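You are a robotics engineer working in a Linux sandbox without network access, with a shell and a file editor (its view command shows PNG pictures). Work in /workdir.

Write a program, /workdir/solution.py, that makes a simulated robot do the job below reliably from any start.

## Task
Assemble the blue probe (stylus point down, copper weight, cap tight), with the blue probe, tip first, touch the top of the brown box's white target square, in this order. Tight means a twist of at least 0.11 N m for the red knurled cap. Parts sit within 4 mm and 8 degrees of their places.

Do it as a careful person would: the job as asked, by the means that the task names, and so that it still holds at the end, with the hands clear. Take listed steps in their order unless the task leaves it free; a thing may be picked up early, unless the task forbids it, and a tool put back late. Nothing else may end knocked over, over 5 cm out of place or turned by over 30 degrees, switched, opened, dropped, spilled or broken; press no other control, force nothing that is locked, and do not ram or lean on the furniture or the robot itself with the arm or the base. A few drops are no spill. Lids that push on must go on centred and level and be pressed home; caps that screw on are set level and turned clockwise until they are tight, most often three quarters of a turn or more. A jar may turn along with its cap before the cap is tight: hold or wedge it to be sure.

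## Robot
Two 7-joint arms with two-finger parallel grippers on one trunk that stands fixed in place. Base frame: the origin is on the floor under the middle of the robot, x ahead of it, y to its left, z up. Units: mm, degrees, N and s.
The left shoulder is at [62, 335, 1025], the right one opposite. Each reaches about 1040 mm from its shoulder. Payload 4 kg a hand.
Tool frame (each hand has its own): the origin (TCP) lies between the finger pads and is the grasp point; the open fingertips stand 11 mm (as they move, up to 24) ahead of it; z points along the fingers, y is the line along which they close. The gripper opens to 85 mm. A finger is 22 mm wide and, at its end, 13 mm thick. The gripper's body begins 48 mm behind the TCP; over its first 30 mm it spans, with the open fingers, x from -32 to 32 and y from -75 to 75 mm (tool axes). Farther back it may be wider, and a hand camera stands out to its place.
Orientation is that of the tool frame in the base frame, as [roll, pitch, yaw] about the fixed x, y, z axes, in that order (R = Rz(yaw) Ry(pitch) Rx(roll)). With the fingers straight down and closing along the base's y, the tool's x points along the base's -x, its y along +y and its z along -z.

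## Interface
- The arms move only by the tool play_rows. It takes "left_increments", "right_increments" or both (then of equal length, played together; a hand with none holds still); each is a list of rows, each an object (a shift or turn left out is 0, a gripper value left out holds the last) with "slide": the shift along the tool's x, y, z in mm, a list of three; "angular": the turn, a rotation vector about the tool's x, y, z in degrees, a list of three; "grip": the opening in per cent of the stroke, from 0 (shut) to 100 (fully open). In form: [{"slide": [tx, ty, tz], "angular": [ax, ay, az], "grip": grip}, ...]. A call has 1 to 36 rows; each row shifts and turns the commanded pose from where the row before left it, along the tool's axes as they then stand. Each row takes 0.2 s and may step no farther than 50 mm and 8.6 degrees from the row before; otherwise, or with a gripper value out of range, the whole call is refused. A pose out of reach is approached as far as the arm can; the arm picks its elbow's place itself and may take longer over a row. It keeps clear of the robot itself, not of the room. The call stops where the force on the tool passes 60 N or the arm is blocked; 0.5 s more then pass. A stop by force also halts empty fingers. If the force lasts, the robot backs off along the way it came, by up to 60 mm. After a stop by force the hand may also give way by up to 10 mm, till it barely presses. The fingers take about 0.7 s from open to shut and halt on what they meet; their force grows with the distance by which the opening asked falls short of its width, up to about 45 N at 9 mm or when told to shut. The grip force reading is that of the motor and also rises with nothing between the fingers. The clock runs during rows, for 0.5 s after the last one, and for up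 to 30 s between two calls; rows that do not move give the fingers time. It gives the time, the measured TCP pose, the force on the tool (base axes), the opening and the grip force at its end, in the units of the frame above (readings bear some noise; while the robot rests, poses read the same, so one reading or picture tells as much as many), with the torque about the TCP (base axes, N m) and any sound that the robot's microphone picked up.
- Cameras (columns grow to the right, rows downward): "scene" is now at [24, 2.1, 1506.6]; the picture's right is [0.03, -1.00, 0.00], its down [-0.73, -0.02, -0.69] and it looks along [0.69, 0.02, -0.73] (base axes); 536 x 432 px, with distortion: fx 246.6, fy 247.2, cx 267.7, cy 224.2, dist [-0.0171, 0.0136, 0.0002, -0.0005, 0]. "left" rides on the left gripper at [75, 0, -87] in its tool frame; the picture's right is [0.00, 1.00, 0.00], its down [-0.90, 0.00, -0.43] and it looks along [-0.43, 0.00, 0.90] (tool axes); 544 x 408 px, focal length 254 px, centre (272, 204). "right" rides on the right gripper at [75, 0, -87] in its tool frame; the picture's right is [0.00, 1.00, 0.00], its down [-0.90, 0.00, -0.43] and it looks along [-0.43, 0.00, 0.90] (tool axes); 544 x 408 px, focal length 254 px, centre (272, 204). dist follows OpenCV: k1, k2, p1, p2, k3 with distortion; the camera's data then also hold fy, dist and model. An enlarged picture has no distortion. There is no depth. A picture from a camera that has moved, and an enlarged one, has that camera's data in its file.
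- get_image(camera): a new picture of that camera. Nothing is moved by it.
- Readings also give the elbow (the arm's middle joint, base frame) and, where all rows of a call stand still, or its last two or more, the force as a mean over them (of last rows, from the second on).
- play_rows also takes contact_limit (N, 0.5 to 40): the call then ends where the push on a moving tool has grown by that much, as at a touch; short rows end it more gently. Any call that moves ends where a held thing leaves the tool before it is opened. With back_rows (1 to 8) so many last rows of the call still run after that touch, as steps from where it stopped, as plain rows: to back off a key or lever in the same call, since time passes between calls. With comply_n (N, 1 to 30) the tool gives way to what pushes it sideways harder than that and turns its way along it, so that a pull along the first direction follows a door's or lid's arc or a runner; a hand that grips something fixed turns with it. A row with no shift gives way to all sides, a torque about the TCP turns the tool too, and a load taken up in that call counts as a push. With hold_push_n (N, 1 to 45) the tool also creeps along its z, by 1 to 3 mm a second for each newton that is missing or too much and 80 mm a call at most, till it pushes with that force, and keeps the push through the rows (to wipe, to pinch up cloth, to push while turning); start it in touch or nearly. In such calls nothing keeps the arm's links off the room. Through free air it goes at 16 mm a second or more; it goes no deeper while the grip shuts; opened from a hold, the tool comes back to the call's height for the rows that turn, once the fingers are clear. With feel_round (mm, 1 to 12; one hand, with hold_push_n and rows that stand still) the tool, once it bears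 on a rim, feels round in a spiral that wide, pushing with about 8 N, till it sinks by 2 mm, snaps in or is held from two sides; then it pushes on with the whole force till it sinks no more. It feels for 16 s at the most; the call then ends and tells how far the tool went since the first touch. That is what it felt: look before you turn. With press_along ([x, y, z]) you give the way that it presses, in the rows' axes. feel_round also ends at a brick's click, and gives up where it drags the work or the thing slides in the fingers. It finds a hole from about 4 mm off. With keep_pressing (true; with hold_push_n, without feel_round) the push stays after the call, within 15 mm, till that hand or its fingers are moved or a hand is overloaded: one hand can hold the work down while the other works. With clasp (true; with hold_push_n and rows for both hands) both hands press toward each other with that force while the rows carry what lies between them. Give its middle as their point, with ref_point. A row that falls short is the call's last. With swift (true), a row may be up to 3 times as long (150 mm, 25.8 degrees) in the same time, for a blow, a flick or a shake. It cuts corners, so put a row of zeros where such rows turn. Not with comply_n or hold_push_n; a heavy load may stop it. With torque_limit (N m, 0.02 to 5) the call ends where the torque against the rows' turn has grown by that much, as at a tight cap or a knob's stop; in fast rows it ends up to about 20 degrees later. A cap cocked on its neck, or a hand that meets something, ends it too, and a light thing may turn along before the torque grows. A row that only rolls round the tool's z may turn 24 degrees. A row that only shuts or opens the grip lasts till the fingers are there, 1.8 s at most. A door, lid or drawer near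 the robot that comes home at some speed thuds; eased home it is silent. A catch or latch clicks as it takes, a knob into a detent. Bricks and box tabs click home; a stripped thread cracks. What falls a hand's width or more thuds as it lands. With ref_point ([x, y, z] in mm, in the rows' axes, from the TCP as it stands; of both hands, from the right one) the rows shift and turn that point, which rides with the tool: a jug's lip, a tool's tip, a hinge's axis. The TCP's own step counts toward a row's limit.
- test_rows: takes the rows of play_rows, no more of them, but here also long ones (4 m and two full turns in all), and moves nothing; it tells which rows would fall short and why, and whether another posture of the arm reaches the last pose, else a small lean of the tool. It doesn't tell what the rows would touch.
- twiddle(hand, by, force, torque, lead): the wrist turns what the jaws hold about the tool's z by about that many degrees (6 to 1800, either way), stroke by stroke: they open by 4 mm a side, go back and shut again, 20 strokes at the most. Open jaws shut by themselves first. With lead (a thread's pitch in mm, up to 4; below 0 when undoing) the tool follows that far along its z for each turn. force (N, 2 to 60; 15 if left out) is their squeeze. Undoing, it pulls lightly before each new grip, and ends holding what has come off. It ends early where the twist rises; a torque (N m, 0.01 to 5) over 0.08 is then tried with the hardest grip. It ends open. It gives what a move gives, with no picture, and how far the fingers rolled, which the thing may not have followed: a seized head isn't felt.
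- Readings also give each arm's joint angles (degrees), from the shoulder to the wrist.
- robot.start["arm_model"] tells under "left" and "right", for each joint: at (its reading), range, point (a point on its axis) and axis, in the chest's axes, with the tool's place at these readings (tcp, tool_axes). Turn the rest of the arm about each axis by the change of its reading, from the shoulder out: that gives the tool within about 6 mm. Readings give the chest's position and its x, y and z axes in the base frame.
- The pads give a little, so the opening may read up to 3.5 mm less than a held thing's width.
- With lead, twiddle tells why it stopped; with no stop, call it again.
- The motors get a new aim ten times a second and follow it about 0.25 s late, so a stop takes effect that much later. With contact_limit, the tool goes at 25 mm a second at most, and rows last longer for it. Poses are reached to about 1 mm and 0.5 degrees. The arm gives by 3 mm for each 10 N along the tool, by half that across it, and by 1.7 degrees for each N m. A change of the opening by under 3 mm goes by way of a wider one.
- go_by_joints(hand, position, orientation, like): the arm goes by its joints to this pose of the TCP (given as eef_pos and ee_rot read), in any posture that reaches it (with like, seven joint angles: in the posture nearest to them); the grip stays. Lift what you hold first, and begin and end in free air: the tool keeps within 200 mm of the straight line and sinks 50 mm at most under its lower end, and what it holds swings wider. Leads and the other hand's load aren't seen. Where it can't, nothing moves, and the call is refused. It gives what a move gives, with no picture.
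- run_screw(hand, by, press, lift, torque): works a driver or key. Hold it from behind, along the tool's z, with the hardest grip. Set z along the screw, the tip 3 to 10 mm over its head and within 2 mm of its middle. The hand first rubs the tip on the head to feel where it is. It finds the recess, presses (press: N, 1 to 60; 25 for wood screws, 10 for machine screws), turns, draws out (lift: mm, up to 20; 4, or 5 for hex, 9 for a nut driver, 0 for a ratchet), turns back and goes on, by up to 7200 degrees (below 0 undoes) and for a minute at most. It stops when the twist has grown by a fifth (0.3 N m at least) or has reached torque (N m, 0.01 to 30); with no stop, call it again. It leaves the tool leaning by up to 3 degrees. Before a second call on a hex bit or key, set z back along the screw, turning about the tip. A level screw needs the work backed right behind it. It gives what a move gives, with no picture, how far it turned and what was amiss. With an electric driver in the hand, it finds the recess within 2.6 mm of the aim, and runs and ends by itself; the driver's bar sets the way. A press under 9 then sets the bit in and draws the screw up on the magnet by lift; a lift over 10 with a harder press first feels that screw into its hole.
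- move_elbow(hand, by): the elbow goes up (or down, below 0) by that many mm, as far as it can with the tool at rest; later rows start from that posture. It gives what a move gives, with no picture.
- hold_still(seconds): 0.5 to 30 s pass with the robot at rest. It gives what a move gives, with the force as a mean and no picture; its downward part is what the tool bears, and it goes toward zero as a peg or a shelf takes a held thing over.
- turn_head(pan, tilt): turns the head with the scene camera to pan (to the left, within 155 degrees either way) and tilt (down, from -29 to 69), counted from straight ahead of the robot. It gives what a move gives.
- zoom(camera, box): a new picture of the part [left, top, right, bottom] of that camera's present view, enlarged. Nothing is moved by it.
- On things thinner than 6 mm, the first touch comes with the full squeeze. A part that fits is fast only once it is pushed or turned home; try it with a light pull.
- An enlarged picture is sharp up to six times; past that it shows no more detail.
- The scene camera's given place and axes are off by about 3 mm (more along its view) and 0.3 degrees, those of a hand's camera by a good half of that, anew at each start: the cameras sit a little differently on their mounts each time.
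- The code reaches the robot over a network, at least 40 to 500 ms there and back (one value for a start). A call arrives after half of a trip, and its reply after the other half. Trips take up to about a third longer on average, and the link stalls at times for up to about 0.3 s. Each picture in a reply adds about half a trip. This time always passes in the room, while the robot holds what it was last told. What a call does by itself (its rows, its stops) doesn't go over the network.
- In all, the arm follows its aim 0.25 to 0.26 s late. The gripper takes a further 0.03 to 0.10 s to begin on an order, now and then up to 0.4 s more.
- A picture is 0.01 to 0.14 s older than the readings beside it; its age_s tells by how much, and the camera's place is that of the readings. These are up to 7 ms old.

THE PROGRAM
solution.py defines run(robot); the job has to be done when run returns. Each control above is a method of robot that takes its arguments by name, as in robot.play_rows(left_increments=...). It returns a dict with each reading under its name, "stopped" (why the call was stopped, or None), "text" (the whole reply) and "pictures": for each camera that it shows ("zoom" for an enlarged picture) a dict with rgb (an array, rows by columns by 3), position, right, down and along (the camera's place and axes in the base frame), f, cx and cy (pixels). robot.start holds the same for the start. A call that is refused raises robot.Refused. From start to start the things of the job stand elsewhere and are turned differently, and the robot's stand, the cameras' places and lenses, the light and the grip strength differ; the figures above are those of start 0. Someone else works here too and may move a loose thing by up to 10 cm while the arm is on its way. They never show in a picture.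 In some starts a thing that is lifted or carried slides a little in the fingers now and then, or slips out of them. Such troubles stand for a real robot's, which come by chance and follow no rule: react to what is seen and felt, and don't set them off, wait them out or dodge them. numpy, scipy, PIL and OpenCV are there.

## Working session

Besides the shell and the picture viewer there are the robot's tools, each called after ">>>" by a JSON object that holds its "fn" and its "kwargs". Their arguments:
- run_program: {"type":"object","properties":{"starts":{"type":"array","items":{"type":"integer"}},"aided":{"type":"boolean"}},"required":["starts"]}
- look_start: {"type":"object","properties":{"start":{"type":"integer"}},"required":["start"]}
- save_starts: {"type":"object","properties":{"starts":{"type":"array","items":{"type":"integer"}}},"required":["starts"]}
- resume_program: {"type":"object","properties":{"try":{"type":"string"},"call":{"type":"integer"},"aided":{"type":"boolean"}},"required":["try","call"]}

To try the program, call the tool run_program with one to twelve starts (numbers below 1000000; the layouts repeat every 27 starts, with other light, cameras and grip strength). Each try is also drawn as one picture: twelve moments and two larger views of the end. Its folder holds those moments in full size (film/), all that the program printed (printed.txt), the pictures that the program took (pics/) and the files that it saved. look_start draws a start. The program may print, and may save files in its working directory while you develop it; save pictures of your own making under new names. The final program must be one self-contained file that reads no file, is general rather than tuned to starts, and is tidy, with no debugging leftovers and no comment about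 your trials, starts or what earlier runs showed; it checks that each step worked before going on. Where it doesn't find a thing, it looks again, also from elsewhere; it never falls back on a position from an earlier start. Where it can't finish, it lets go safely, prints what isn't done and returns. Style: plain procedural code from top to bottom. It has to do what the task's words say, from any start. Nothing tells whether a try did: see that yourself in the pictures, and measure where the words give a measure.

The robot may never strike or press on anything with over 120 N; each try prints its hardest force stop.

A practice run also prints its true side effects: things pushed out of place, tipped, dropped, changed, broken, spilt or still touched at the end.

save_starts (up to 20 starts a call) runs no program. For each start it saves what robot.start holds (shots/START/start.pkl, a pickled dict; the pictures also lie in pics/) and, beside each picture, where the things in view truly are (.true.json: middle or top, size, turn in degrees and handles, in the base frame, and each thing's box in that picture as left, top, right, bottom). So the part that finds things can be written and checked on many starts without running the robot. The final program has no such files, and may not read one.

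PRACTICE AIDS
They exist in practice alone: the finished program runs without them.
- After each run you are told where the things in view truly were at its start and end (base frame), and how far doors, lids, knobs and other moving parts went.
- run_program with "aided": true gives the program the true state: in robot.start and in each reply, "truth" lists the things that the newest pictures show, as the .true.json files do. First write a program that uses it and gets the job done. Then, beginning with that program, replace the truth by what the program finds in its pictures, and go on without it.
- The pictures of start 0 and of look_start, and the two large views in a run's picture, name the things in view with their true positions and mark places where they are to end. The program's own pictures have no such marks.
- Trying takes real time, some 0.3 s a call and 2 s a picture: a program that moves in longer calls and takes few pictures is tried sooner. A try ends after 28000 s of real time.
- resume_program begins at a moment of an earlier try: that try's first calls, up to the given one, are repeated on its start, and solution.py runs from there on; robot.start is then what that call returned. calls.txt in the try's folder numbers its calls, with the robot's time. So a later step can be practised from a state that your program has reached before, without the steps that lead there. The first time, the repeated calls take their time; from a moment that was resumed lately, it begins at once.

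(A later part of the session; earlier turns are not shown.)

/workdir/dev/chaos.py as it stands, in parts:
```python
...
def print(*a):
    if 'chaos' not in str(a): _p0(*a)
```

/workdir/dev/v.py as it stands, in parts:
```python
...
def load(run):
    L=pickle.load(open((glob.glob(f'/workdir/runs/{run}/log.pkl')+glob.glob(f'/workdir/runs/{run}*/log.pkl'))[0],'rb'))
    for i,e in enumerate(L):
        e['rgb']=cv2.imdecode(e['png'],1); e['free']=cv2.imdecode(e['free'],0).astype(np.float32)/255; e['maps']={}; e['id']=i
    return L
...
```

View /workdir/pics/v2.png

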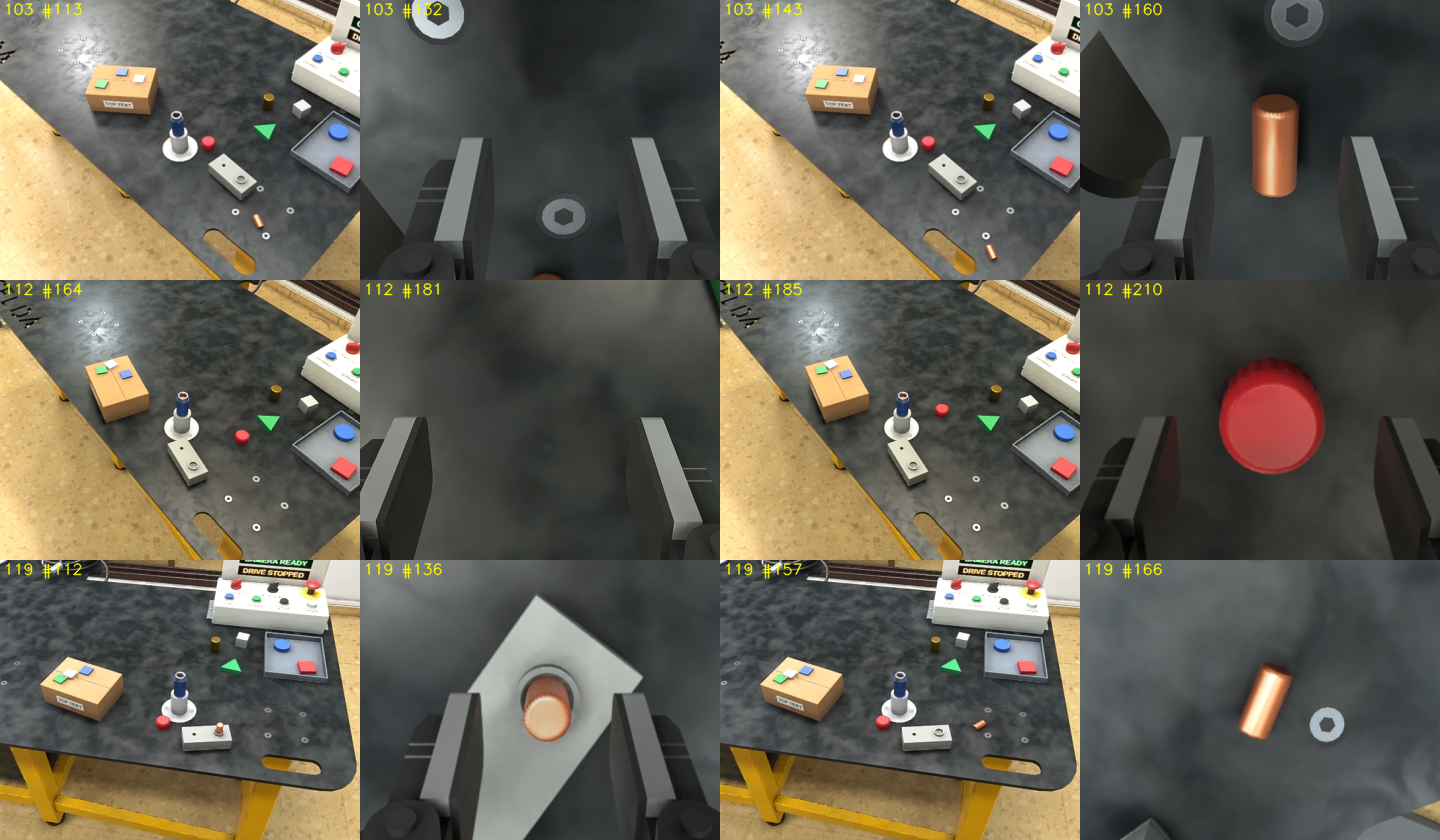

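>>> {"fn": "run_program", "kwargs": {"starts": [105,106,107,5021,18344,77210,130577,264018,401933,555102,730461,912788], "aided": false}}

```text
start 105: the program ran to its end; ended at 739 s after 312 calls; force stops 0; side effects: none; picture: runs/030_start105/film.png
truly, at the start (base frame, mm): steel stylus middle [543.0, -78.0, 839.0], turned -160.0 degrees; copper weight middle [493.0, -97.0, 844.0], turned -160.0 degrees; red knurled cap middle [601.0, 41.0, 809.0], turned 105.0 degrees; blue probe middle [636.0, -85.0, 879.0], turned -135.0 degrees; white target square middle [717.0, 17.0, 862.0], turned 141.0 degrees; grey stylus rack middle [518.0, -88.0, 818.0], turned -160.0 degrees; green test triangle middle [682.0, -276.0, 807.0], turned -25.0 degrees; red test square middle [569.0, -435.0, 809.0], turned -37.0 degrees
truly, at the end (base frame, mm): steel stylus middle [636.0, -84.0, 845.0], turned 170.0 degrees; copper weight middle [636.0, -84.0, 894.0], turned 144.0 degrees; red knurled cap middle [636.0, -84.0, 916.0], turned 57.0 degrees; blue probe middle [636.0, -84.0, 879.0], turned -145.0 degrees; white target square middle [717.0, 17.0, 862.0], turned 141.0 degrees
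truly, parts that move: blue camera button slides from 0 (shut) to 4 (open) mm: -0 at the start, -0 to -0 on the way, -0 at the end; black stop button slides from 0 (shut) to 4 (open) mm: -0 at the start, -0 to -0 on the way, -0 at the end; green start button slides from 0 (shut) to 4 (open) mm: -0 at the start, -0 to -0 on the way, -0 at the end
Done: the probe is assembled, has touched the white square and stands in its holder.

start 106: the program ran to its end; ended at 715 s after 325 calls; force stops 0; side effects: none; picture: runs/030_start106/film.png
truly, at the start (base frame, mm): steel stylus middle [571.0, -77.0, 839.0], turned -86.0 degrees; copper weight middle [575.0, -130.0, 844.0], turned -86.0 degrees; red knurled cap middle [473.0, -32.0, 809.0], turned -122.0 degrees; blue probe middle [560.0, 40.0, 879.0], turned -90.0 degrees; white target square middle [618.0, 232.0, 867.0], turned 163.0 degrees; grey stylus rack middle [573.0, -104.0, 818.0], turned -86.0 degrees; blue target square middle [617.0, 227.0, 862.0], turned -112.0 degrees; green target square middle [585.0, 280.0, 862.0], turned -120.0 degrees; brown test box middle [591.0, 233.0, 830.0], turned -111.0 degrees
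truly, at the end (base frame, mm): copper weight middle [560.0, 40.0, 894.0], turned -40.0 degrees; red knurled cap middle [560.0, 40.0, 916.0], turned -123.0 degrees; blue probe middle [560.0, 40.0, 879.0], turned -107.0 degrees; white target square middle [617.0, 231.0, 867.0], turned 163.0 degrees
truly, parts that move: blue camera button slides from 0 (shut) to 4 (open) mm: -0 at the start, -0 to -0 on the way, -0 at the end; green start button slides from 0 (shut) to 4 (open) mm: -0 at the start, -0 to -0 on the way, -0 at the end; black stop button slides from 0 (shut) to 4 (open) mm: -0 at the start, -0 to -0 on the way, -0 at the end
Setback: the cap is no longer where it was
Done: the probe is assembled, has touched the white square and stands in its holder.

start 107: the program ran to its end; ended at 722 s after 327 calls; force stops 0; side effects: none; picture: runs/030_start107/film.png
truly, at the start (base frame, mm): steel stylus middle [590.0, 23.0, 839.0], turned -77.0 degrees; copper weight middle [602.0, -28.0, 844.0], turned -77.0 degrees; red knurled cap middle [733.0, 101.0, 809.0], turned 131.0 degrees; blue probe middle [660.0, 40.0, 879.0], turned -90.0 degrees; white target square middle [746.0, 268.0, 867.0], turned 45.0 degrees; grey stylus rack middle [596.0, -3.0, 818.0], turned -77.0 degrees; green target square middle [684.0, 273.0, 862.0], turned -61.0 degrees; blue target square middle [746.0, 273.0, 862.0], turned -53.0 degrees; brown test box middle [727.0, 253.0, 830.0], turned -52.0 degrees
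truly, at the end (base frame, mm): steel stylus middle [660.0, 41.0, 845.0], turned -94.0 degrees; copper weight middle [660.0, 40.0, 894.0], turned -119.0 degrees; red knurled cap middle [660.0, 40.0, 916.0], turned 133.0 degrees; blue probe middle [660.0, 40.0, 879.0], turned -127.0 degrees; white target square middle [747.0, 268.0, 867.0], turned 45.0 degrees
truly, parts that move: blue camera button slides from 0 (shut) to 4 (open) mm: -0 at the start, -0 to -0 on the way, -0 at the end; red power switch turns from 0 (shut) to 90 (open) degrees: 90 at the start, 90 to 90 on the way, 90 at the end
Done: the probe is assembled, has touched the white square and stands in its holder.

start 5021: the program ran to its end; ended at 803 s after 319 calls; force stops 0; side effects: none; picture: runs/030_start5021/film.png
truly, at the start (base frame, mm): steel stylus middle [590.0, 23.0, 839.0], turned -77.0 degrees; copper weight middle [602.0, -28.0, 844.0], turned -77.0 degrees; red knurled cap middle [733.0, 101.0, 809.0], turned 131.0 degrees; blue probe middle [660.0, 40.0, 879.0], turned -90.0 degrees; white target square middle [746.0, 268.0, 867.0], turned 45.0 degrees; grey stylus rack middle [596.0, -3.0, 818.0], turned -77.0 degrees
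truly, at the end (base frame, mm): steel stylus middle [660.0, 40.0, 845.0], turned -57.0 degrees; red knurled cap middle [660.0, 40.0, 916.0], turned 176.0 degrees; blue probe middle [660.0, 40.0, 879.0], turned -82.0 degrees; white target square middle [746.0, 269.0, 867.0], turned 45.0 degrees
truly, parts that move: blue camera button slides from 0 (shut) to 4 (open) mm: -0 at the start, -0 to -0 on the way, -0 at the end; red power switch turns from 0 (shut) to 90 (open) degrees: 90 at the start, 90 to 90 on the way, 90 at the end
Done: the probe is assembled, has touched the white square and stands in its holder.

start 18344: the program ran to its end; ended at 677 s after 307 calls; force stops 0; side effects: none; picture: runs/030_start18344/film.png
truly, at the start (base frame, mm): steel stylus middle [572.0, 46.0, 839.0], turned -76.0 degrees; copper weight middle [585.0, -5.0, 844.0], turned -76.0 degrees; red knurled cap middle [611.0, 118.0, 809.0], turned -180.0 degrees; blue probe middle [660.0, 90.0, 879.0], turned -90.0 degrees; white target square middle [677.0, 345.0, 865.0], turned 167.0 degrees; grey stylus rack middle [578.0, 20.0, 818.0], turned -76.0 degrees; green target square middle [659.0, 362.0, 862.0], turned -113.0 degrees; blue target square middle [696.0, 313.0, 862.0], turned -106.0 degrees; brown test box middle [669.0, 316.0, 830.0], turned -105.0 degrees
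truly, at the end (base frame, mm): steel stylus middle [660.0, 91.0, 845.0], turned -61.0 degrees; copper weight middle [660.0, 90.0, 894.0], turned -52.0 degrees; red knurled cap middle [660.0, 91.0, 916.0], turned -173.0 degrees; blue probe middle [660.0, 91.0, 879.0], turned -94.0 degrees; white target square middle [677.0, 345.0, 865.0], turned 167.0 degrees
truly, parts that move: blue camera button slides from 0 (shut) to 4 (open) mm: -0 at the start, -0 to -0 on the way, -0 at the end
Done: the probe is assembled, has touched the white square and stands in its holder.

start 77210: the program ran to its end; ended at 723 s after 303 calls; force stops 0; side effects: none; picture: runs/030_start77210/film.png
truly, at the start (base frame, mm): steel stylus middle [584.0, -98.0, 839.0], turned -142.0 degrees; copper weight middle [542.0, -131.0, 844.0], turned -142.0 degrees; red knurled cap middle [588.0, 144.0, 809.0], turned -9.0 degrees; blue probe middle [566.0, -14.0, 879.0], turned -135.0 degrees; white target square middle [756.0, 62.0, 862.0], turned -158.0 degrees; blue target square middle [734.0, 33.0, 862.0], turned -159.0 degrees; grey stylus rack middle [563.0, -115.0, 818.0], turned -142.0 degrees; green target square middle [752.0, 93.0, 862.0], turned -167.0 degrees; brown test box middle [721.0, 57.0, 830.0], turned -158.0 degrees
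truly, at the end (base frame, mm): steel stylus middle [566.0, -13.0, 845.0], turned -126.0 degrees; copper weight middle [566.0, -14.0, 894.0], turned -135.0 degrees; red knurled cap middle [565.0, -14.0, 916.0], turned -49.0 degrees; blue probe middle [565.0, -14.0, 879.0], turned -137.0 degrees; white target square middle [756.0, 62.0, 862.0], turned -158.0 degrees
truly, parts that move: blue camera button slides from 0 (shut) to 4 (open) mm: -0 at the start, -0 to -0 on the way, -0 at the end; red power switch turns from 0 (shut) to 90 (open) degrees: 90 at the start, 90 to 90 on the way, 90 at the end
Done: the probe is assembled, has touched the white square and stands in its holder.

start 130577: the program ran to its end; ended at 743 s after 307 calls; force stops 0; side effects: none; picture: runs/030_start130577/film.png
truly, at the start (base frame, mm): steel stylus middle [537.0, -32.0, 839.0], turned -125.0 degrees; copper weight middle [507.0, -76.0, 844.0], turned -125.0 degrees; red knurled cap middle [637.0, -76.0, 809.0], turned 45.0 degrees; blue probe middle [560.0, 40.0, 879.0], turned -90.0 degrees; white target square middle [629.0, 237.0, 865.0], turned -67.0 degrees; grey stylus rack middle [521.0, -55.0, 818.0], turned -125.0 degrees; green test triangle middle [727.0, -63.0, 807.0], turned 20.0 degrees; red test square middle [760.0, -255.0, 809.0], turned 8.0 degrees; green target square middle [615.0, 260.0, 862.0], turned -89.0 degrees
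truly, at the end (base frame, mm): steel stylus middle [560.0, 39.0, 845.0], turned -105.0 degrees; copper weight middle [560.0, 39.0, 894.0], turned -108.0 degrees; red knurled cap middle [559.0, 40.0, 916.0], turned 85.0 degrees; blue probe middle [559.0, 40.0, 879.0], turned -103.0 degrees; white target square middle [629.0, 237.0, 865.0], turned -67.0 degrees
truly, parts that move: blue camera button slides from 0 (shut) to 4 (open) mm: -0 at the start, -0 to -0 on the way, -0 at the end; green start button slides from 0 (shut) to 4 (open) mm: -0 at the start, -0 to -0 on the way, -0 at the end
Done: the probe is assembled, has touched the white square and stands in its holder.

start 264018: the program ran to its end; ended at 694 s after 316 calls; force stops 0; side effects: none; picture: runs/030_start264018/film.png
truly, at the start (base frame, mm): steel stylus middle [558.0, 113.0, 839.0], turned -94.0 degrees; copper weight middle [554.0, 60.0, 844.0], turned -94.0 degrees; red knurled cap middle [631.0, -18.0, 809.0], turned 147.0 degrees; blue probe middle [660.0, 140.0, 879.0], turned -90.0 degrees; white target square middle [711.0, 260.0, 865.0], turned 157.0 degrees; grey stylus rack middle [556.0, 86.0, 818.0], turned -94.0 degrees; green target square middle [706.0, 290.0, 862.0], turned -66.0 degrees
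truly, at the end (base frame, mm): steel stylus middle [660.0, 140.0, 845.0], turned -90.0 degrees; copper weight middle [660.0, 141.0, 894.0], turned -63.0 degrees; red knurled cap middle [660.0, 140.0, 916.0], turned 169.0 degrees; blue probe middle [660.0, 140.0, 879.0], turned -89.0 degrees; white target square middle [710.0, 261.0, 865.0], turned 157.0 degrees
truly, parts that move: blue camera button slides from 0 (shut) to 4 (open) mm: -0 at the start, -0 to -0 on the way, -0 at the end; green start button slides from 0 (shut) to 4 (open) mm: -0 at the start, -0 to -0 on the way, -0 at the end
Done: the probe is assembled, has touched the white square and stands in its holder.

start 401933: the program ran to its end; ended at 716 s after 310 calls; force stops 0; side effects: none; picture: runs/030_start401933/film.png
truly, at the start (base frame, mm): steel stylus middle [572.0, 46.0, 839.0], turned -76.0 degrees; copper weight middle [585.0, -5.0, 844.0], turned -76.0 degrees; red knurled cap middle [611.0, 118.0, 809.0], turned -180.0 degrees; blue probe middle [660.0, 90.0, 879.0], turned -90.0 degrees; white target square middle [677.0, 345.0, 865.0], turned 167.0 degrees
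truly, at the end (base frame, mm): steel stylus middle [661.0, 90.0, 845.0], turned -59.0 degrees; copper weight middle [661.0, 90.0, 894.0], turned -44.0 degrees; red knurled cap middle [661.0, 90.0, 916.0], turned -172.0 degrees; blue probe middle [661.0, 90.0, 879.0], turned -93.0 degrees; white target square middle [677.0, 345.0, 865.0], turned 167.0 degrees
truly, parts that move: blue camera button slides from 0 (shut) to 4 (open) mm: -0 at the start, -0 to -0 on the way, -0 at the end
Done: the probe is assembled, has touched the white square and stands in its holder.

start 555102: the program ran to its end; ended at 908 s after 359 calls; force stops 0; side effects: none; picture: runs/030_start555102/film.png
truly, at the start (base frame, mm): steel stylus middle [484.0, -73.0, 839.0], turned -146.0 degrees; copper weight middle [440.0, -103.0, 844.0], turned -146.0 degrees; red knurled cap middle [576.0, 86.0, 809.0], turned 132.0 degrees; blue probe middle [566.0, -14.0, 879.0], turned -135.0 degrees; white target square middle [717.0, 50.0, 862.0], turned 122.0 degrees; grey stylus rack middle [462.0, -88.0, 818.0], turned -146.0 degrees; green test triangle middle [611.0, -205.0, 807.0], turned -25.0 degrees; red test square middle [499.0, -364.0, 809.0], turned -37.0 degrees; green target square middle [742.0, 90.0, 862.0], turned -151.0 degrees; blue target square middle [742.0, 28.0, 862.0], turned -143.0 degrees; grey sample tray middle [548.0, -371.0, 810.0], turned -45.0 degrees; brown test box middle [722.0, 47.0, 830.0], turned -142.0 degrees; brass test cylinder middle [693.0, -226.0, 820.0], turned -45.0 degrees; blue test disc middle [598.0, -378.0, 810.0], turned -45.0 degrees; aluminium gauge cube middle [672.0, -304.0, 815.0], turned -57.0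 degrees
truly, at the end (base frame, mm): steel stylus middle [565.0, -14.0, 845.0], turned -165.0 degrees; copper weight middle [565.0, -15.0, 894.0], turned 178.0 degrees; red knurled cap middle [565.0, -14.0, 916.0], turned 95.0 degrees; blue probe middle [565.0, -14.0, 879.0], turned -135.0 degrees; white target square middle [717.0, 50.0, 862.0], turned 122.0 degrees
truly, parts that move: blue camera button slides from 0 (shut) to 4 (open) mm: -0 at the start, -0 to -0 on the way, -0 at the end; green start button slides from 0 (shut) to 4 (open) mm: -0 at the start, -0 to -0 on the way, -0 at the end
Setback: the square is nowhere to be seen
Setback: the box is nowhere to be seen
Setback: the box is nowhere to be seen
Setback: the box is nowhere to be seen
Setback: the box is nowhere to be seen
Setback: the box is nowhere to be seen
Setback: the box is nowhere to be seen
Setback: the box is nowhere to be seen
Setback: the box is nowhere to be seen
Setback: the box is nowhere to be seen
Not done: touch the white square, put the probe back

start 730461: the program ran to its end; ended at 790 s after 324 calls; force stops 0; side effects: none; picture: runs/030_start730461/film.png
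truly, at the start (base frame, mm): steel stylus middle [579.0, -42.0, 839.0], turned -140.0 degrees; copper weight middle [538.0, -76.0, 844.0], turned -140.0 degrees; red knurled cap middle [658.0, -38.0, 809.0], turned 131.0 degrees; blue probe middle [636.0, 57.0, 879.0], turned -135.0 degrees; white target square middle [730.0, 210.0, 862.0], turned -49.0 degrees; red test square middle [569.0, -293.0, 809.0], turned -37.0 degrees; grey stylus rack middle [558.0, -59.0, 818.0], turned -140.0 degrees; grey sample tray middle [619.0, -300.0, 810.0], turned -45.0 degrees; blue test disc middle [668.0, -307.0, 810.0], turned -45.0 degrees; green test triangle middle [682.0, -134.0, 807.0], turned -25.0 degrees
truly, at the end (base frame, mm): steel stylus middle [636.0, 56.0, 845.0], turned -103.0 degrees; copper weight middle [636.0, 56.0, 894.0], turned -90.0 degrees; red knurled cap middle [636.0, 56.0, 916.0], turned 138.0 degrees; blue probe middle [636.0, 56.0, 879.0], turned -138.0 degrees; white target square middle [730.0, 210.0, 862.0], turned -49.0 degrees
truly, parts that move: blue camera button slides from 0 (shut) to 4 (open) mm: -0 at the start, -0 to -0 on the way, -0 at the end; green start button slides from 0 (shut) to 4 (open) mm: -0 at the start, -0 to -0 on the way, -0 at the end; black stop button slides from 0 (shut) to 4 (open) mm: -0 at the start, -0 to -0 on the way, -0 at the end
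Done: the probe is assembled, has touched the white square and stands in its holder.

start 912788: the program ran to its end; ended at 719 s after 313 calls; force stops 0; side effects: none; picture: runs/030_start912788/film.png
truly, at the start (base frame, mm): steel stylus middle [590.0, 23.0, 839.0], turned -77.0 degrees; copper weight middle [602.0, -28.0, 844.0], turned -77.0 degrees; red knurled cap middle [733.0, 101.0, 809.0], turned 131.0 degrees; blue probe middle [660.0, 40.0, 879.0], turned -90.0 degrees; white target square middle [746.0, 268.0, 867.0], turned 45.0 degrees
truly, at the end (base frame, mm): steel stylus middle [660.0, 40.0, 845.0], turned -76.0 degrees; copper weight middle [660.0, 39.0, 894.0], turned -100.0 degrees; red knurled cap middle [660.0, 40.0, 916.0], turned 160.0 degrees; blue probe middle [660.0, 40.0, 879.0], turned -101.0 degrees; white target square middle [746.0, 268.0, 867.0], turned 45.0 degrees
truly, parts that move: blue camera button slides from 0 (shut) to 4 (open) mm: -0 at the start, -0 to -0 on the way, -0 at the end; green start button slides from 0 (shut) to 4 (open) mm: -0 at the start, -0 to -0 on the way, -0 at the end; red power switch turns from 0 (shut) to 90 (open) degrees: 90 at the start, 90 to 90 on the way, 90 at the end
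Done: the probe is assembled, has touched the white square and stands in its holder.
```

```bash
cd /workdir; python - <<'EOF'
import cv2,numpy as np,glob,json
d='/workdir/runs/030_start555102'
F=sorted(glob.glob(d+'/pics/*_zoom.json')); J=[json.load(open(f)) for f in F]
print(len(F)); print(' '.join(f"{f.split('/')[-1][:3]}{'s' if j['position'][2]>1300 else ''}" for f,j in zip(F,J))[:560])
print(open(d+'/calls.txt').read().count('turn_head'))
S=[i for i,j in enumerate(J) if j['position'][2]>1300]
k=next(i for i in range(len(J)) if i>38 and J[i]['position'][2]>1300)
ids=[S[1],S[-1]]+list(range(k,k+10)); ims=[]
for i in ids:
    im=cv2.resize(cv2.imread(F[i][:-4]+'png'),(360,280),interpolation=cv2.INTER_AREA)
    cv2.putText(im,F[i].split('/')[-1][:3],(3,14),0,0.5,(0,255,255),1,cv2.LINE_AA); ims.append(im)
cv2.imwrite('/workdir/pics/v2.png',np.vstack([np.hstack(ims[i:i+4]) for i in (0,4,8)]))
EOF
```

```text
146
005s 010 015 021 029 034 038 043 047s 048s 050s 051s 052s 054s 056s 058s 060s 065 070 077 089 091 107 110 114s 115s 116s 122 127 134 145 147 167 170s 171s 172s 177 181 188 203 206 226 231 234s 235s 263 267 270s 271s 272s 276 279s 280s 282s 285s 286s 287s 288s 289s 294 298 302 309 313 317 320s 321s 322s 323s 324s 325s 327s 328s 329s 330s 331s 332s 333s 334s 335s 336s 338s 339s 340s 341s 342s 343s 344s 345s 346s 347s 349s 350s 351s 352s 353s 354s 355s 356s 357s 358s 360s 361s 362s 363s 364s 365s 366s 367s 368s 369s 371s 372s 373s 374s 375s 376s 377s 378s 3
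1
```

View /workdir/pics/v2.png

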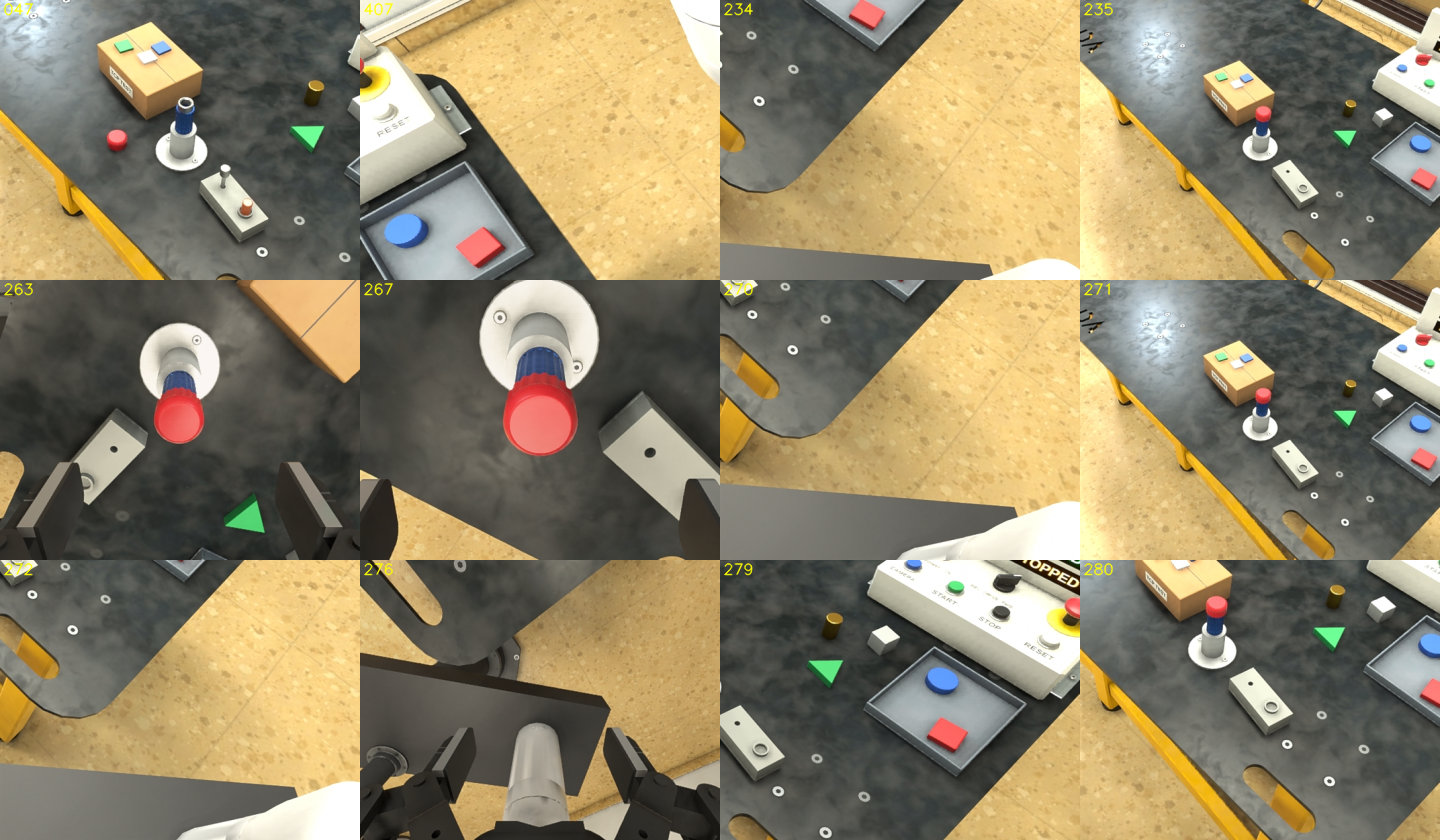

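```bash
cd /workdir && wc -l src/*.py solution.py && cat src/d_look.py
```

```text
   131 src/a_shapes.py
   210 src/b_vision.py
   235 src/c_motion.py
   303 src/d_look.py
   460 src/e_handle.py
   228 src/f_job.py
  1567 solution.py
  3134 total

# ---------------------------------------------------------------- looking

CAMERAS = {}            # per camera: its wide view (for a hand: in tool axes), mounting error and gains
SURE = 0.45             # the likeness from which on a thing counts as seen
CELL, FIELD = 2.0, 500  # the mesh of maps of the table, and how far they reach round the stand


def camera_data(picture):
    return dict(rgb=picture['rgb'], f=picture['f'], centre=np.array([picture['cx'], picture['cy']]) - 0.5,
                position=np.array(picture['position'], float),
                axes=np.column_stack([picture['right'], picture['down'], picture['along']]))


def corrected(pic, error):
    return dict(pic, position=pic['position'] + pic['axes'] @ error[:3], axes=pic['axes'] @ turn(error[3:]))


def begin(robot):
    for store in (READINGS, AIM, HELD, WORLD, CAMERAS):
        store.clear()
    READINGS.update(robot.start)
    WORLD.update(table=800.0, trying=[], failed=[])
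    for camera, picture in robot.start['pictures'].items():
        CAMERAS[camera] = dict(camera_data(picture), error=np.zeros(6), gains=white_balance(picture['rgb']))
    for hand in SIDE:
        p, R = AIM[hand] = tool_pose(hand)
        CAMERAS[hand].update(position=(CAMERAS[hand]['position'] - p) @ R, axes=R.T @ CAMERAS[hand]['axes'])


def paint_over(mask, pixels, value):
    hull = cv2.convexHull(np.clip(pixels, -9000, 9000).astype(np.int32))
    cv2.fillConvexPoly(mask, hull, value)
    cv2.polylines(mask, [hull], True, value, 9)


def blot_out(pic, hand, distance):
    """Mark as hidden what lies behind those parts of a hand that are nearer than this."""
    p, R = tool_pose(hand)
    for block in hand_blocks(gap(hand))[:7]:
        corners = p + block_corners(*block) @ R.T
        if np.linalg.norm(corners.mean(axis=0) - pic['position']) < distance:
            paint_over(pic['free'], project(pic, corners), 0)


def hand_view(hand, p, R):
    """A hand camera's wide view with the tool at this pose."""
    view = CAMERAS[hand]
    return dict(view, position=p + R @ view['position'], axes=R @ view['axes'])


def off_centre(pic, points):
    """How far toward the border points lie in a picture: 0 in its middle, 1 at its edge."""
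    return np.abs(project(pic, points) / middle_of(pic) - 1).max(axis=-1)


def photograph(robot, camera, point, width, hide_hand=True):
    """An enlarged picture that spans this many mm round a point."""
    view = CAMERAS[camera]
    if camera in SIDE:
        wait(robot)
        view = hand_view(camera, *tool_pose(camera))
    elif off_centre(view, point) > 0.8:
        x, y, z = point - view['position']
        pan, tilt = np.degrees([np.arctan2(y, x), np.arctan2(-z, np.hypot(x, y))])
        robot.turn_head(pan=float(pan), tilt=float(min(tilt, 68)))
        view.update(camera_data(robot.get_image(camera=camera)['pictures'][camera]))
    size = 2 * middle_of(view)
    span = size * np.clip(width * view['f'] / np.linalg.norm(point - view['position']) / size[0], 1 / 6, 1)
    corner = np.clip(project(view, point) - span / 2, 0, size - span)
    reply = robot.zoom(camera=camera, box=[int(round(v)) for v in (*corner, *(corner + span))])
    pic = camera_data(reply['pictures']['zoom'])
    if camera in SIDE:
        pic.update(position=view['position'], axes=view['axes'])
    pic = corrected(pic, view['error'])
    pic.update(rgb=np.clip(pic['rgb'] * view['gains'], 0, 255).astype(np.uint8),
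               free=np.ones(pic['rgb'].shape[:2], np.float32), maps={})
    if camera in SIDE and hide_hand:
        blot_out(pic, camera, np.inf)
    return pic


def view_pose(hand, point, spin, tilt=0):
    """A pose from which the hand's camera sees the point; spins give views from different sides."""
    R = facing(hand, point, tilt) @ turn(UP * spin)
    p, R = eased(hand, point - R[:, 2] * max(clear_height(hand, R) - point[2], 70), R, point)
    return p - R[:, 2] * max(clear_height(hand, R) - p[2], 0) / -R[2, 2], R


def nearer_hand(point):
    return min(SIDE, key=lambda hand: posture(hand, *view_pose(hand, point, 0))[0] - 1e-3 * SIDE[hand] * point[1])


def look_from_above(robot, hand, point, width, spin=0, tilt=0):
    park(robot, other(hand))
    if gap(hand) < 80:
        rise(robot, hand)
        grip(robot, hand, 85)
    go_over(robot, hand, *view_pose(hand, point, spin, tilt))
    return photograph(robot, hand, point, width)


def survey(robot, point, width=540):
    for hand in SIDE:
        park(robot, hand)
    return photograph(robot, 'scene', point, width)


def round_about(point, radius, count):
    return [point + turn(UP * 360 * i / count) @ [radius, 0, 0] for i in range(count)]


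def pictures_near(robot, point, by_hand):
    """Pictures to search in: first of the point itself, then from elsewhere and further out."""
    point = np.array([point[0], point[1], WORLD['table'] + 30])
    yield survey(robot, point)
    if by_hand:
        yield look_from_above(robot, nearer_hand(point), point + 90 * UP, 330)
    for place in round_about(point, 300, 8):
        yield survey(robot, place)
    if by_hand:
        for place in round_about(WORLD['stand']['p'], 150, 6):
            yield look_from_above(robot, nearer_hand(place), place + 30 * UP, 330)


def matches_in(pic, name):
    """What looks like the named thing in a picture, the best first."""
    for rests in ways_to_rest(name, WORLD['table']):
        for thing in search(pic, rests):
            if thing['score'] > SURE and convincing(pic, thing) and in_place(name, thing):
                yield thing


def convincing(pic, thing):
    """Round and straight edges abound, so of a loose stylus both the head and the shaft have to show.
    Cardboard looks like copper in a highlight, so the weight has to show its deeper hue as well."""
    if thing['shape'] is STYLUS:
        return all(judge(pic, dict(thing, shape=part)) > 0.25 for part in (STYLUS_HEAD, STYLUS_SHAFT))
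    if thing['shape'] is WEIGHT:
        inside = thing['p'] + np.multiply.outer([0.3, 0.6, 0.85], edges_in(pic, thing)[0] @ thing['R'].T)
        return sample(colour_maps(pic['rgb'])['deep_copper'], project(pic, inside)).mean() > 0.1
    return True


def in_place(name, thing):
    """Whether a thing can be where it seems to be: the square on the box, a stuck part at the barrel's
    mouth, the rest on the table near by. Something red that is high up elsewhere is a knob, not the cap."""
    if name == 'stand':
        return True
    offset = thing['p'] - WORLD['stand']['p']
    if name == 'box':
        return np.linalg.norm(offset) < 450
    if name.startswith('stuck'):
        return np.linalg.norm(offset - UP * (MOUTH + 12)) < 10
    on_box = within(BOX, (thing['p'] - 10 * UP - WORLD['box']['p']) @ WORLD['box']['R'], 8)
    if name == 'square':
        return on_box
    if name == 'cap' and thing['p'][2] > WORLD['table'] + 55:
        return on_box or np.linalg.norm(offset[:2]) < 45
    return np.linalg.norm(offset) < 450 and tip_of(thing)[2] > WORLD['table'] - 8


def last_place(name):
    """Where a thing was last seen; failing that, what it belongs to, or the middle of the head camera's view."""
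    for known in (name, 'box' if name == 'square' else 'stand'):
        if known in WORLD:
            return WORLD[known]['p']
    return point_at(CAMERAS['scene'], middle_of(CAMERAS['scene']), WORLD['table'])


def spot(robot, name):
    """Find a large thing with the head camera."""
    for pic in pictures_near(robot, last_place(name), False):
        thing = refine(WORLD[name], [pic], WORLD[name]['spread']) if name in WORLD else None
        if thing is None or thing['score'] < 0.6:
            thing = next(matches_in(pic, name), None)
        if thing:
            WORLD[name] = thing
            return thing
    raise Setback(f'the {name} is nowhere to be seen')


def look_around(robot):
    """Find the box anew, and take in the whole table round the stand."""
    spot(robot, 'box')
    WORLD['overview'] = survey(robot, WORLD['stand']['p'] - 60 * UP, 800)
    WORLD.setdefault('first overview', WORLD['overview'])


def ground(height=0):
    """The points of a map of the table round the stand, at this height above it."""
    steps = np.arange(-FIELD, FIELD, CELL)
    x, y = np.meshgrid(WORLD['stand']['p'][0] + steps, WORLD['stand']['p'][1] + steps)
    return np.dstack([x, y, np.full(x.shape, WORLD['table'] + height)])


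def changed_places():
    """The places at which the table looks different from how it looked at first."""
    points = ground(25)
    before, now = (sample(cv2.blur(np.dstack([pic['rgb'], pic['free']]), (3, 3)), project(pic, points))
                   for pic in (WORLD['first overview'], WORLD['overview']))
    changed = (np.abs(now - before).max(axis=2) > 30) & (now[..., 3] * before[..., 3] > 0.99)
    count, labels = cv2.connectedComponents(cv2.dilate(changed.astype(np.uint8), np.ones((7, 7))))
    patches = [points[changed & (labels == label)] for label in range(1, count)]
    return [patch.mean(axis=0) for patch in patches if len(patch) > 12]


def leaning_start(guess, first, second):
    """Of the poses that look like the guess in the first picture, the one that suits the second best."""
    sight = guess['p'] - first['position']
    places = guess['p'] + np.outer(WORLD['table'] + np.arange(5, 135, 1.5) - guess['p'][2], sight / sight[2])
    views = [prepared(pic, guess['shape']['grain'] * 1.3, np.linalg.norm(sight)) for pic in (first, second)]
    starts = []
    for swing in range(-120, 121, 4):
        swung = dict(guess, R=turn(unit(np.cross(sight, guess['R'][:, 2])) * swing) @ guess['R'])
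        merit = sum(likeness(view, swung, places) for view in views)
        starts.append(dict(swung, p=places[merit.argmax()], merit=merit.max()))
    return max(starts, key=lambda start: start['merit'])


def triangulate(guess, first, second):
    """A thing found in the first picture, fitted to both; the first alone leaves its height open.
    Heights at which it would rest on the table, the rack or the box are favoured."""
    sight, sway = guess['p'] - first['position'], guess['spread'][3:]

    def fit(start, spread, bonus):
        thing = refine(start, [first, second], spread)
        return dict(thing, merit=thing['score'] + bonus - (thing['p'][2] < WORLD['table'] + 4))

    def raised(by):
        return dict(guess, p=guess['p'] + sight * by / sight[2])

    fits = [fit(raised(by), (5, 5, 2) + sway, 0) for by in (0, -5, 5, -12, 12, -30, 30, -60, 60)]
    if guess['spread'][2] < 1:
        fits += [fit(raised(by), (5, 5, 0.2) + sway, 0.1) for by in (0, -30, 30, -60, 60)]
    if 'rounds' in guess['shape']:
        fits.append(fit(leaning_start(guess, first, second), (5, 5, 5, 8, 8, 8), -0.03))
    return max(fits, key=lambda thing: thing['merit'])


def inspect(robot, name, point):
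    """The exact pose of a thing near this point, seen from two sides, or None if it isn't there."""
    guess, first = None, None
    for spin in (-45, 45, -45, 120, -120):
        pic = look_from_above(robot, nearer_hand(point), point, 150 if first else 220, spin)
        thing = first and triangulate(guess, first, pic)
        if thing and thing['score'] > SURE * 0.8 and in_place(name, thing):
            return dict(thing, views=[first, pic])
        found = next(matches_in(pic, name), None)
        if found:
            guess, point, first = found, found['p'], pic if off_centre(pic, found['p']) < 0.7 else None
        elif spin > 0 and not guess:
            break
    return None


def places_to_look(robot, name):
    """For a thing that was seen before: its last place and those that have changed. Then whatever looks like it."""
    last = last_place(name)
    if name in WORLD:
        places = sorted(changed_places(), key=lambda place: np.linalg.norm(place - last))
        yield from places[:1] + [last] + places[1:8]
    for pic in pictures_near(robot, last, True):
        for guess in matches_in(pic, name):
            yield guess['p']


def locate(robot, name):
    """Search for a small thing and measure where it is."""
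    tried = []
    for place in places_to_look(robot, name):
        if all(np.linalg.norm(place - earlier) > 30 for earlier in tried):
            tried.append(place)
            thing = inspect(robot, name, place)
            if thing:
                WORLD[name] = thing
                return thing
    raise Setback(f'the {name} is nowhere to be seen')


def calibrate(robot):
    """Measure the probe in its stand with both hands, and with that how the cameras sit."""
    scene = CAMERAS['scene']
    guess = spot(robot, 'stand')
    shots = [(hand, look_from_above(robot, hand, guess['p'], 160, spin, tilt))
             for hand in SIDE for spin, tilt in ((-75, 0), (0, 40), (75, 0))]
    rough = [next(matches_in(pic, 'stand'), guess) for _, pic in shots]
    start = np.median([thing['p'] for thing in rough], axis=0)

    def arrange(x):
        errors = dict(zip(SIDE, (x[3:9], x[9:])))
        return [(corrected(pic, errors[hand]), dict(guess, p=start + x[:3])) for hand, pic in shots]

    x = adjust(arrange, (9, 9, 1.5) + (2.5, 2.5, 2.5, 0.2, 0.2, 0.2) * 2, (6, 4, 3, 2, 1.5, 1, 1))
    if np.median([judge(*pair) for pair in arrange(x)]) < SURE:
        del WORLD['stand']
        raise Setback('the probe does not show clearly to the hands')
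    stand = WORLD['stand'] = dict(guess, p=start + x[:3])
    WORLD['table'] = stand['p'][2] - 88
    CAMERAS['left']['error'] += x[3:9]
    CAMERAS['right']['error'] += x[9:]
    scene['error'][:3] += (stand['p'] - guess['p']) @ scene['axes']
```

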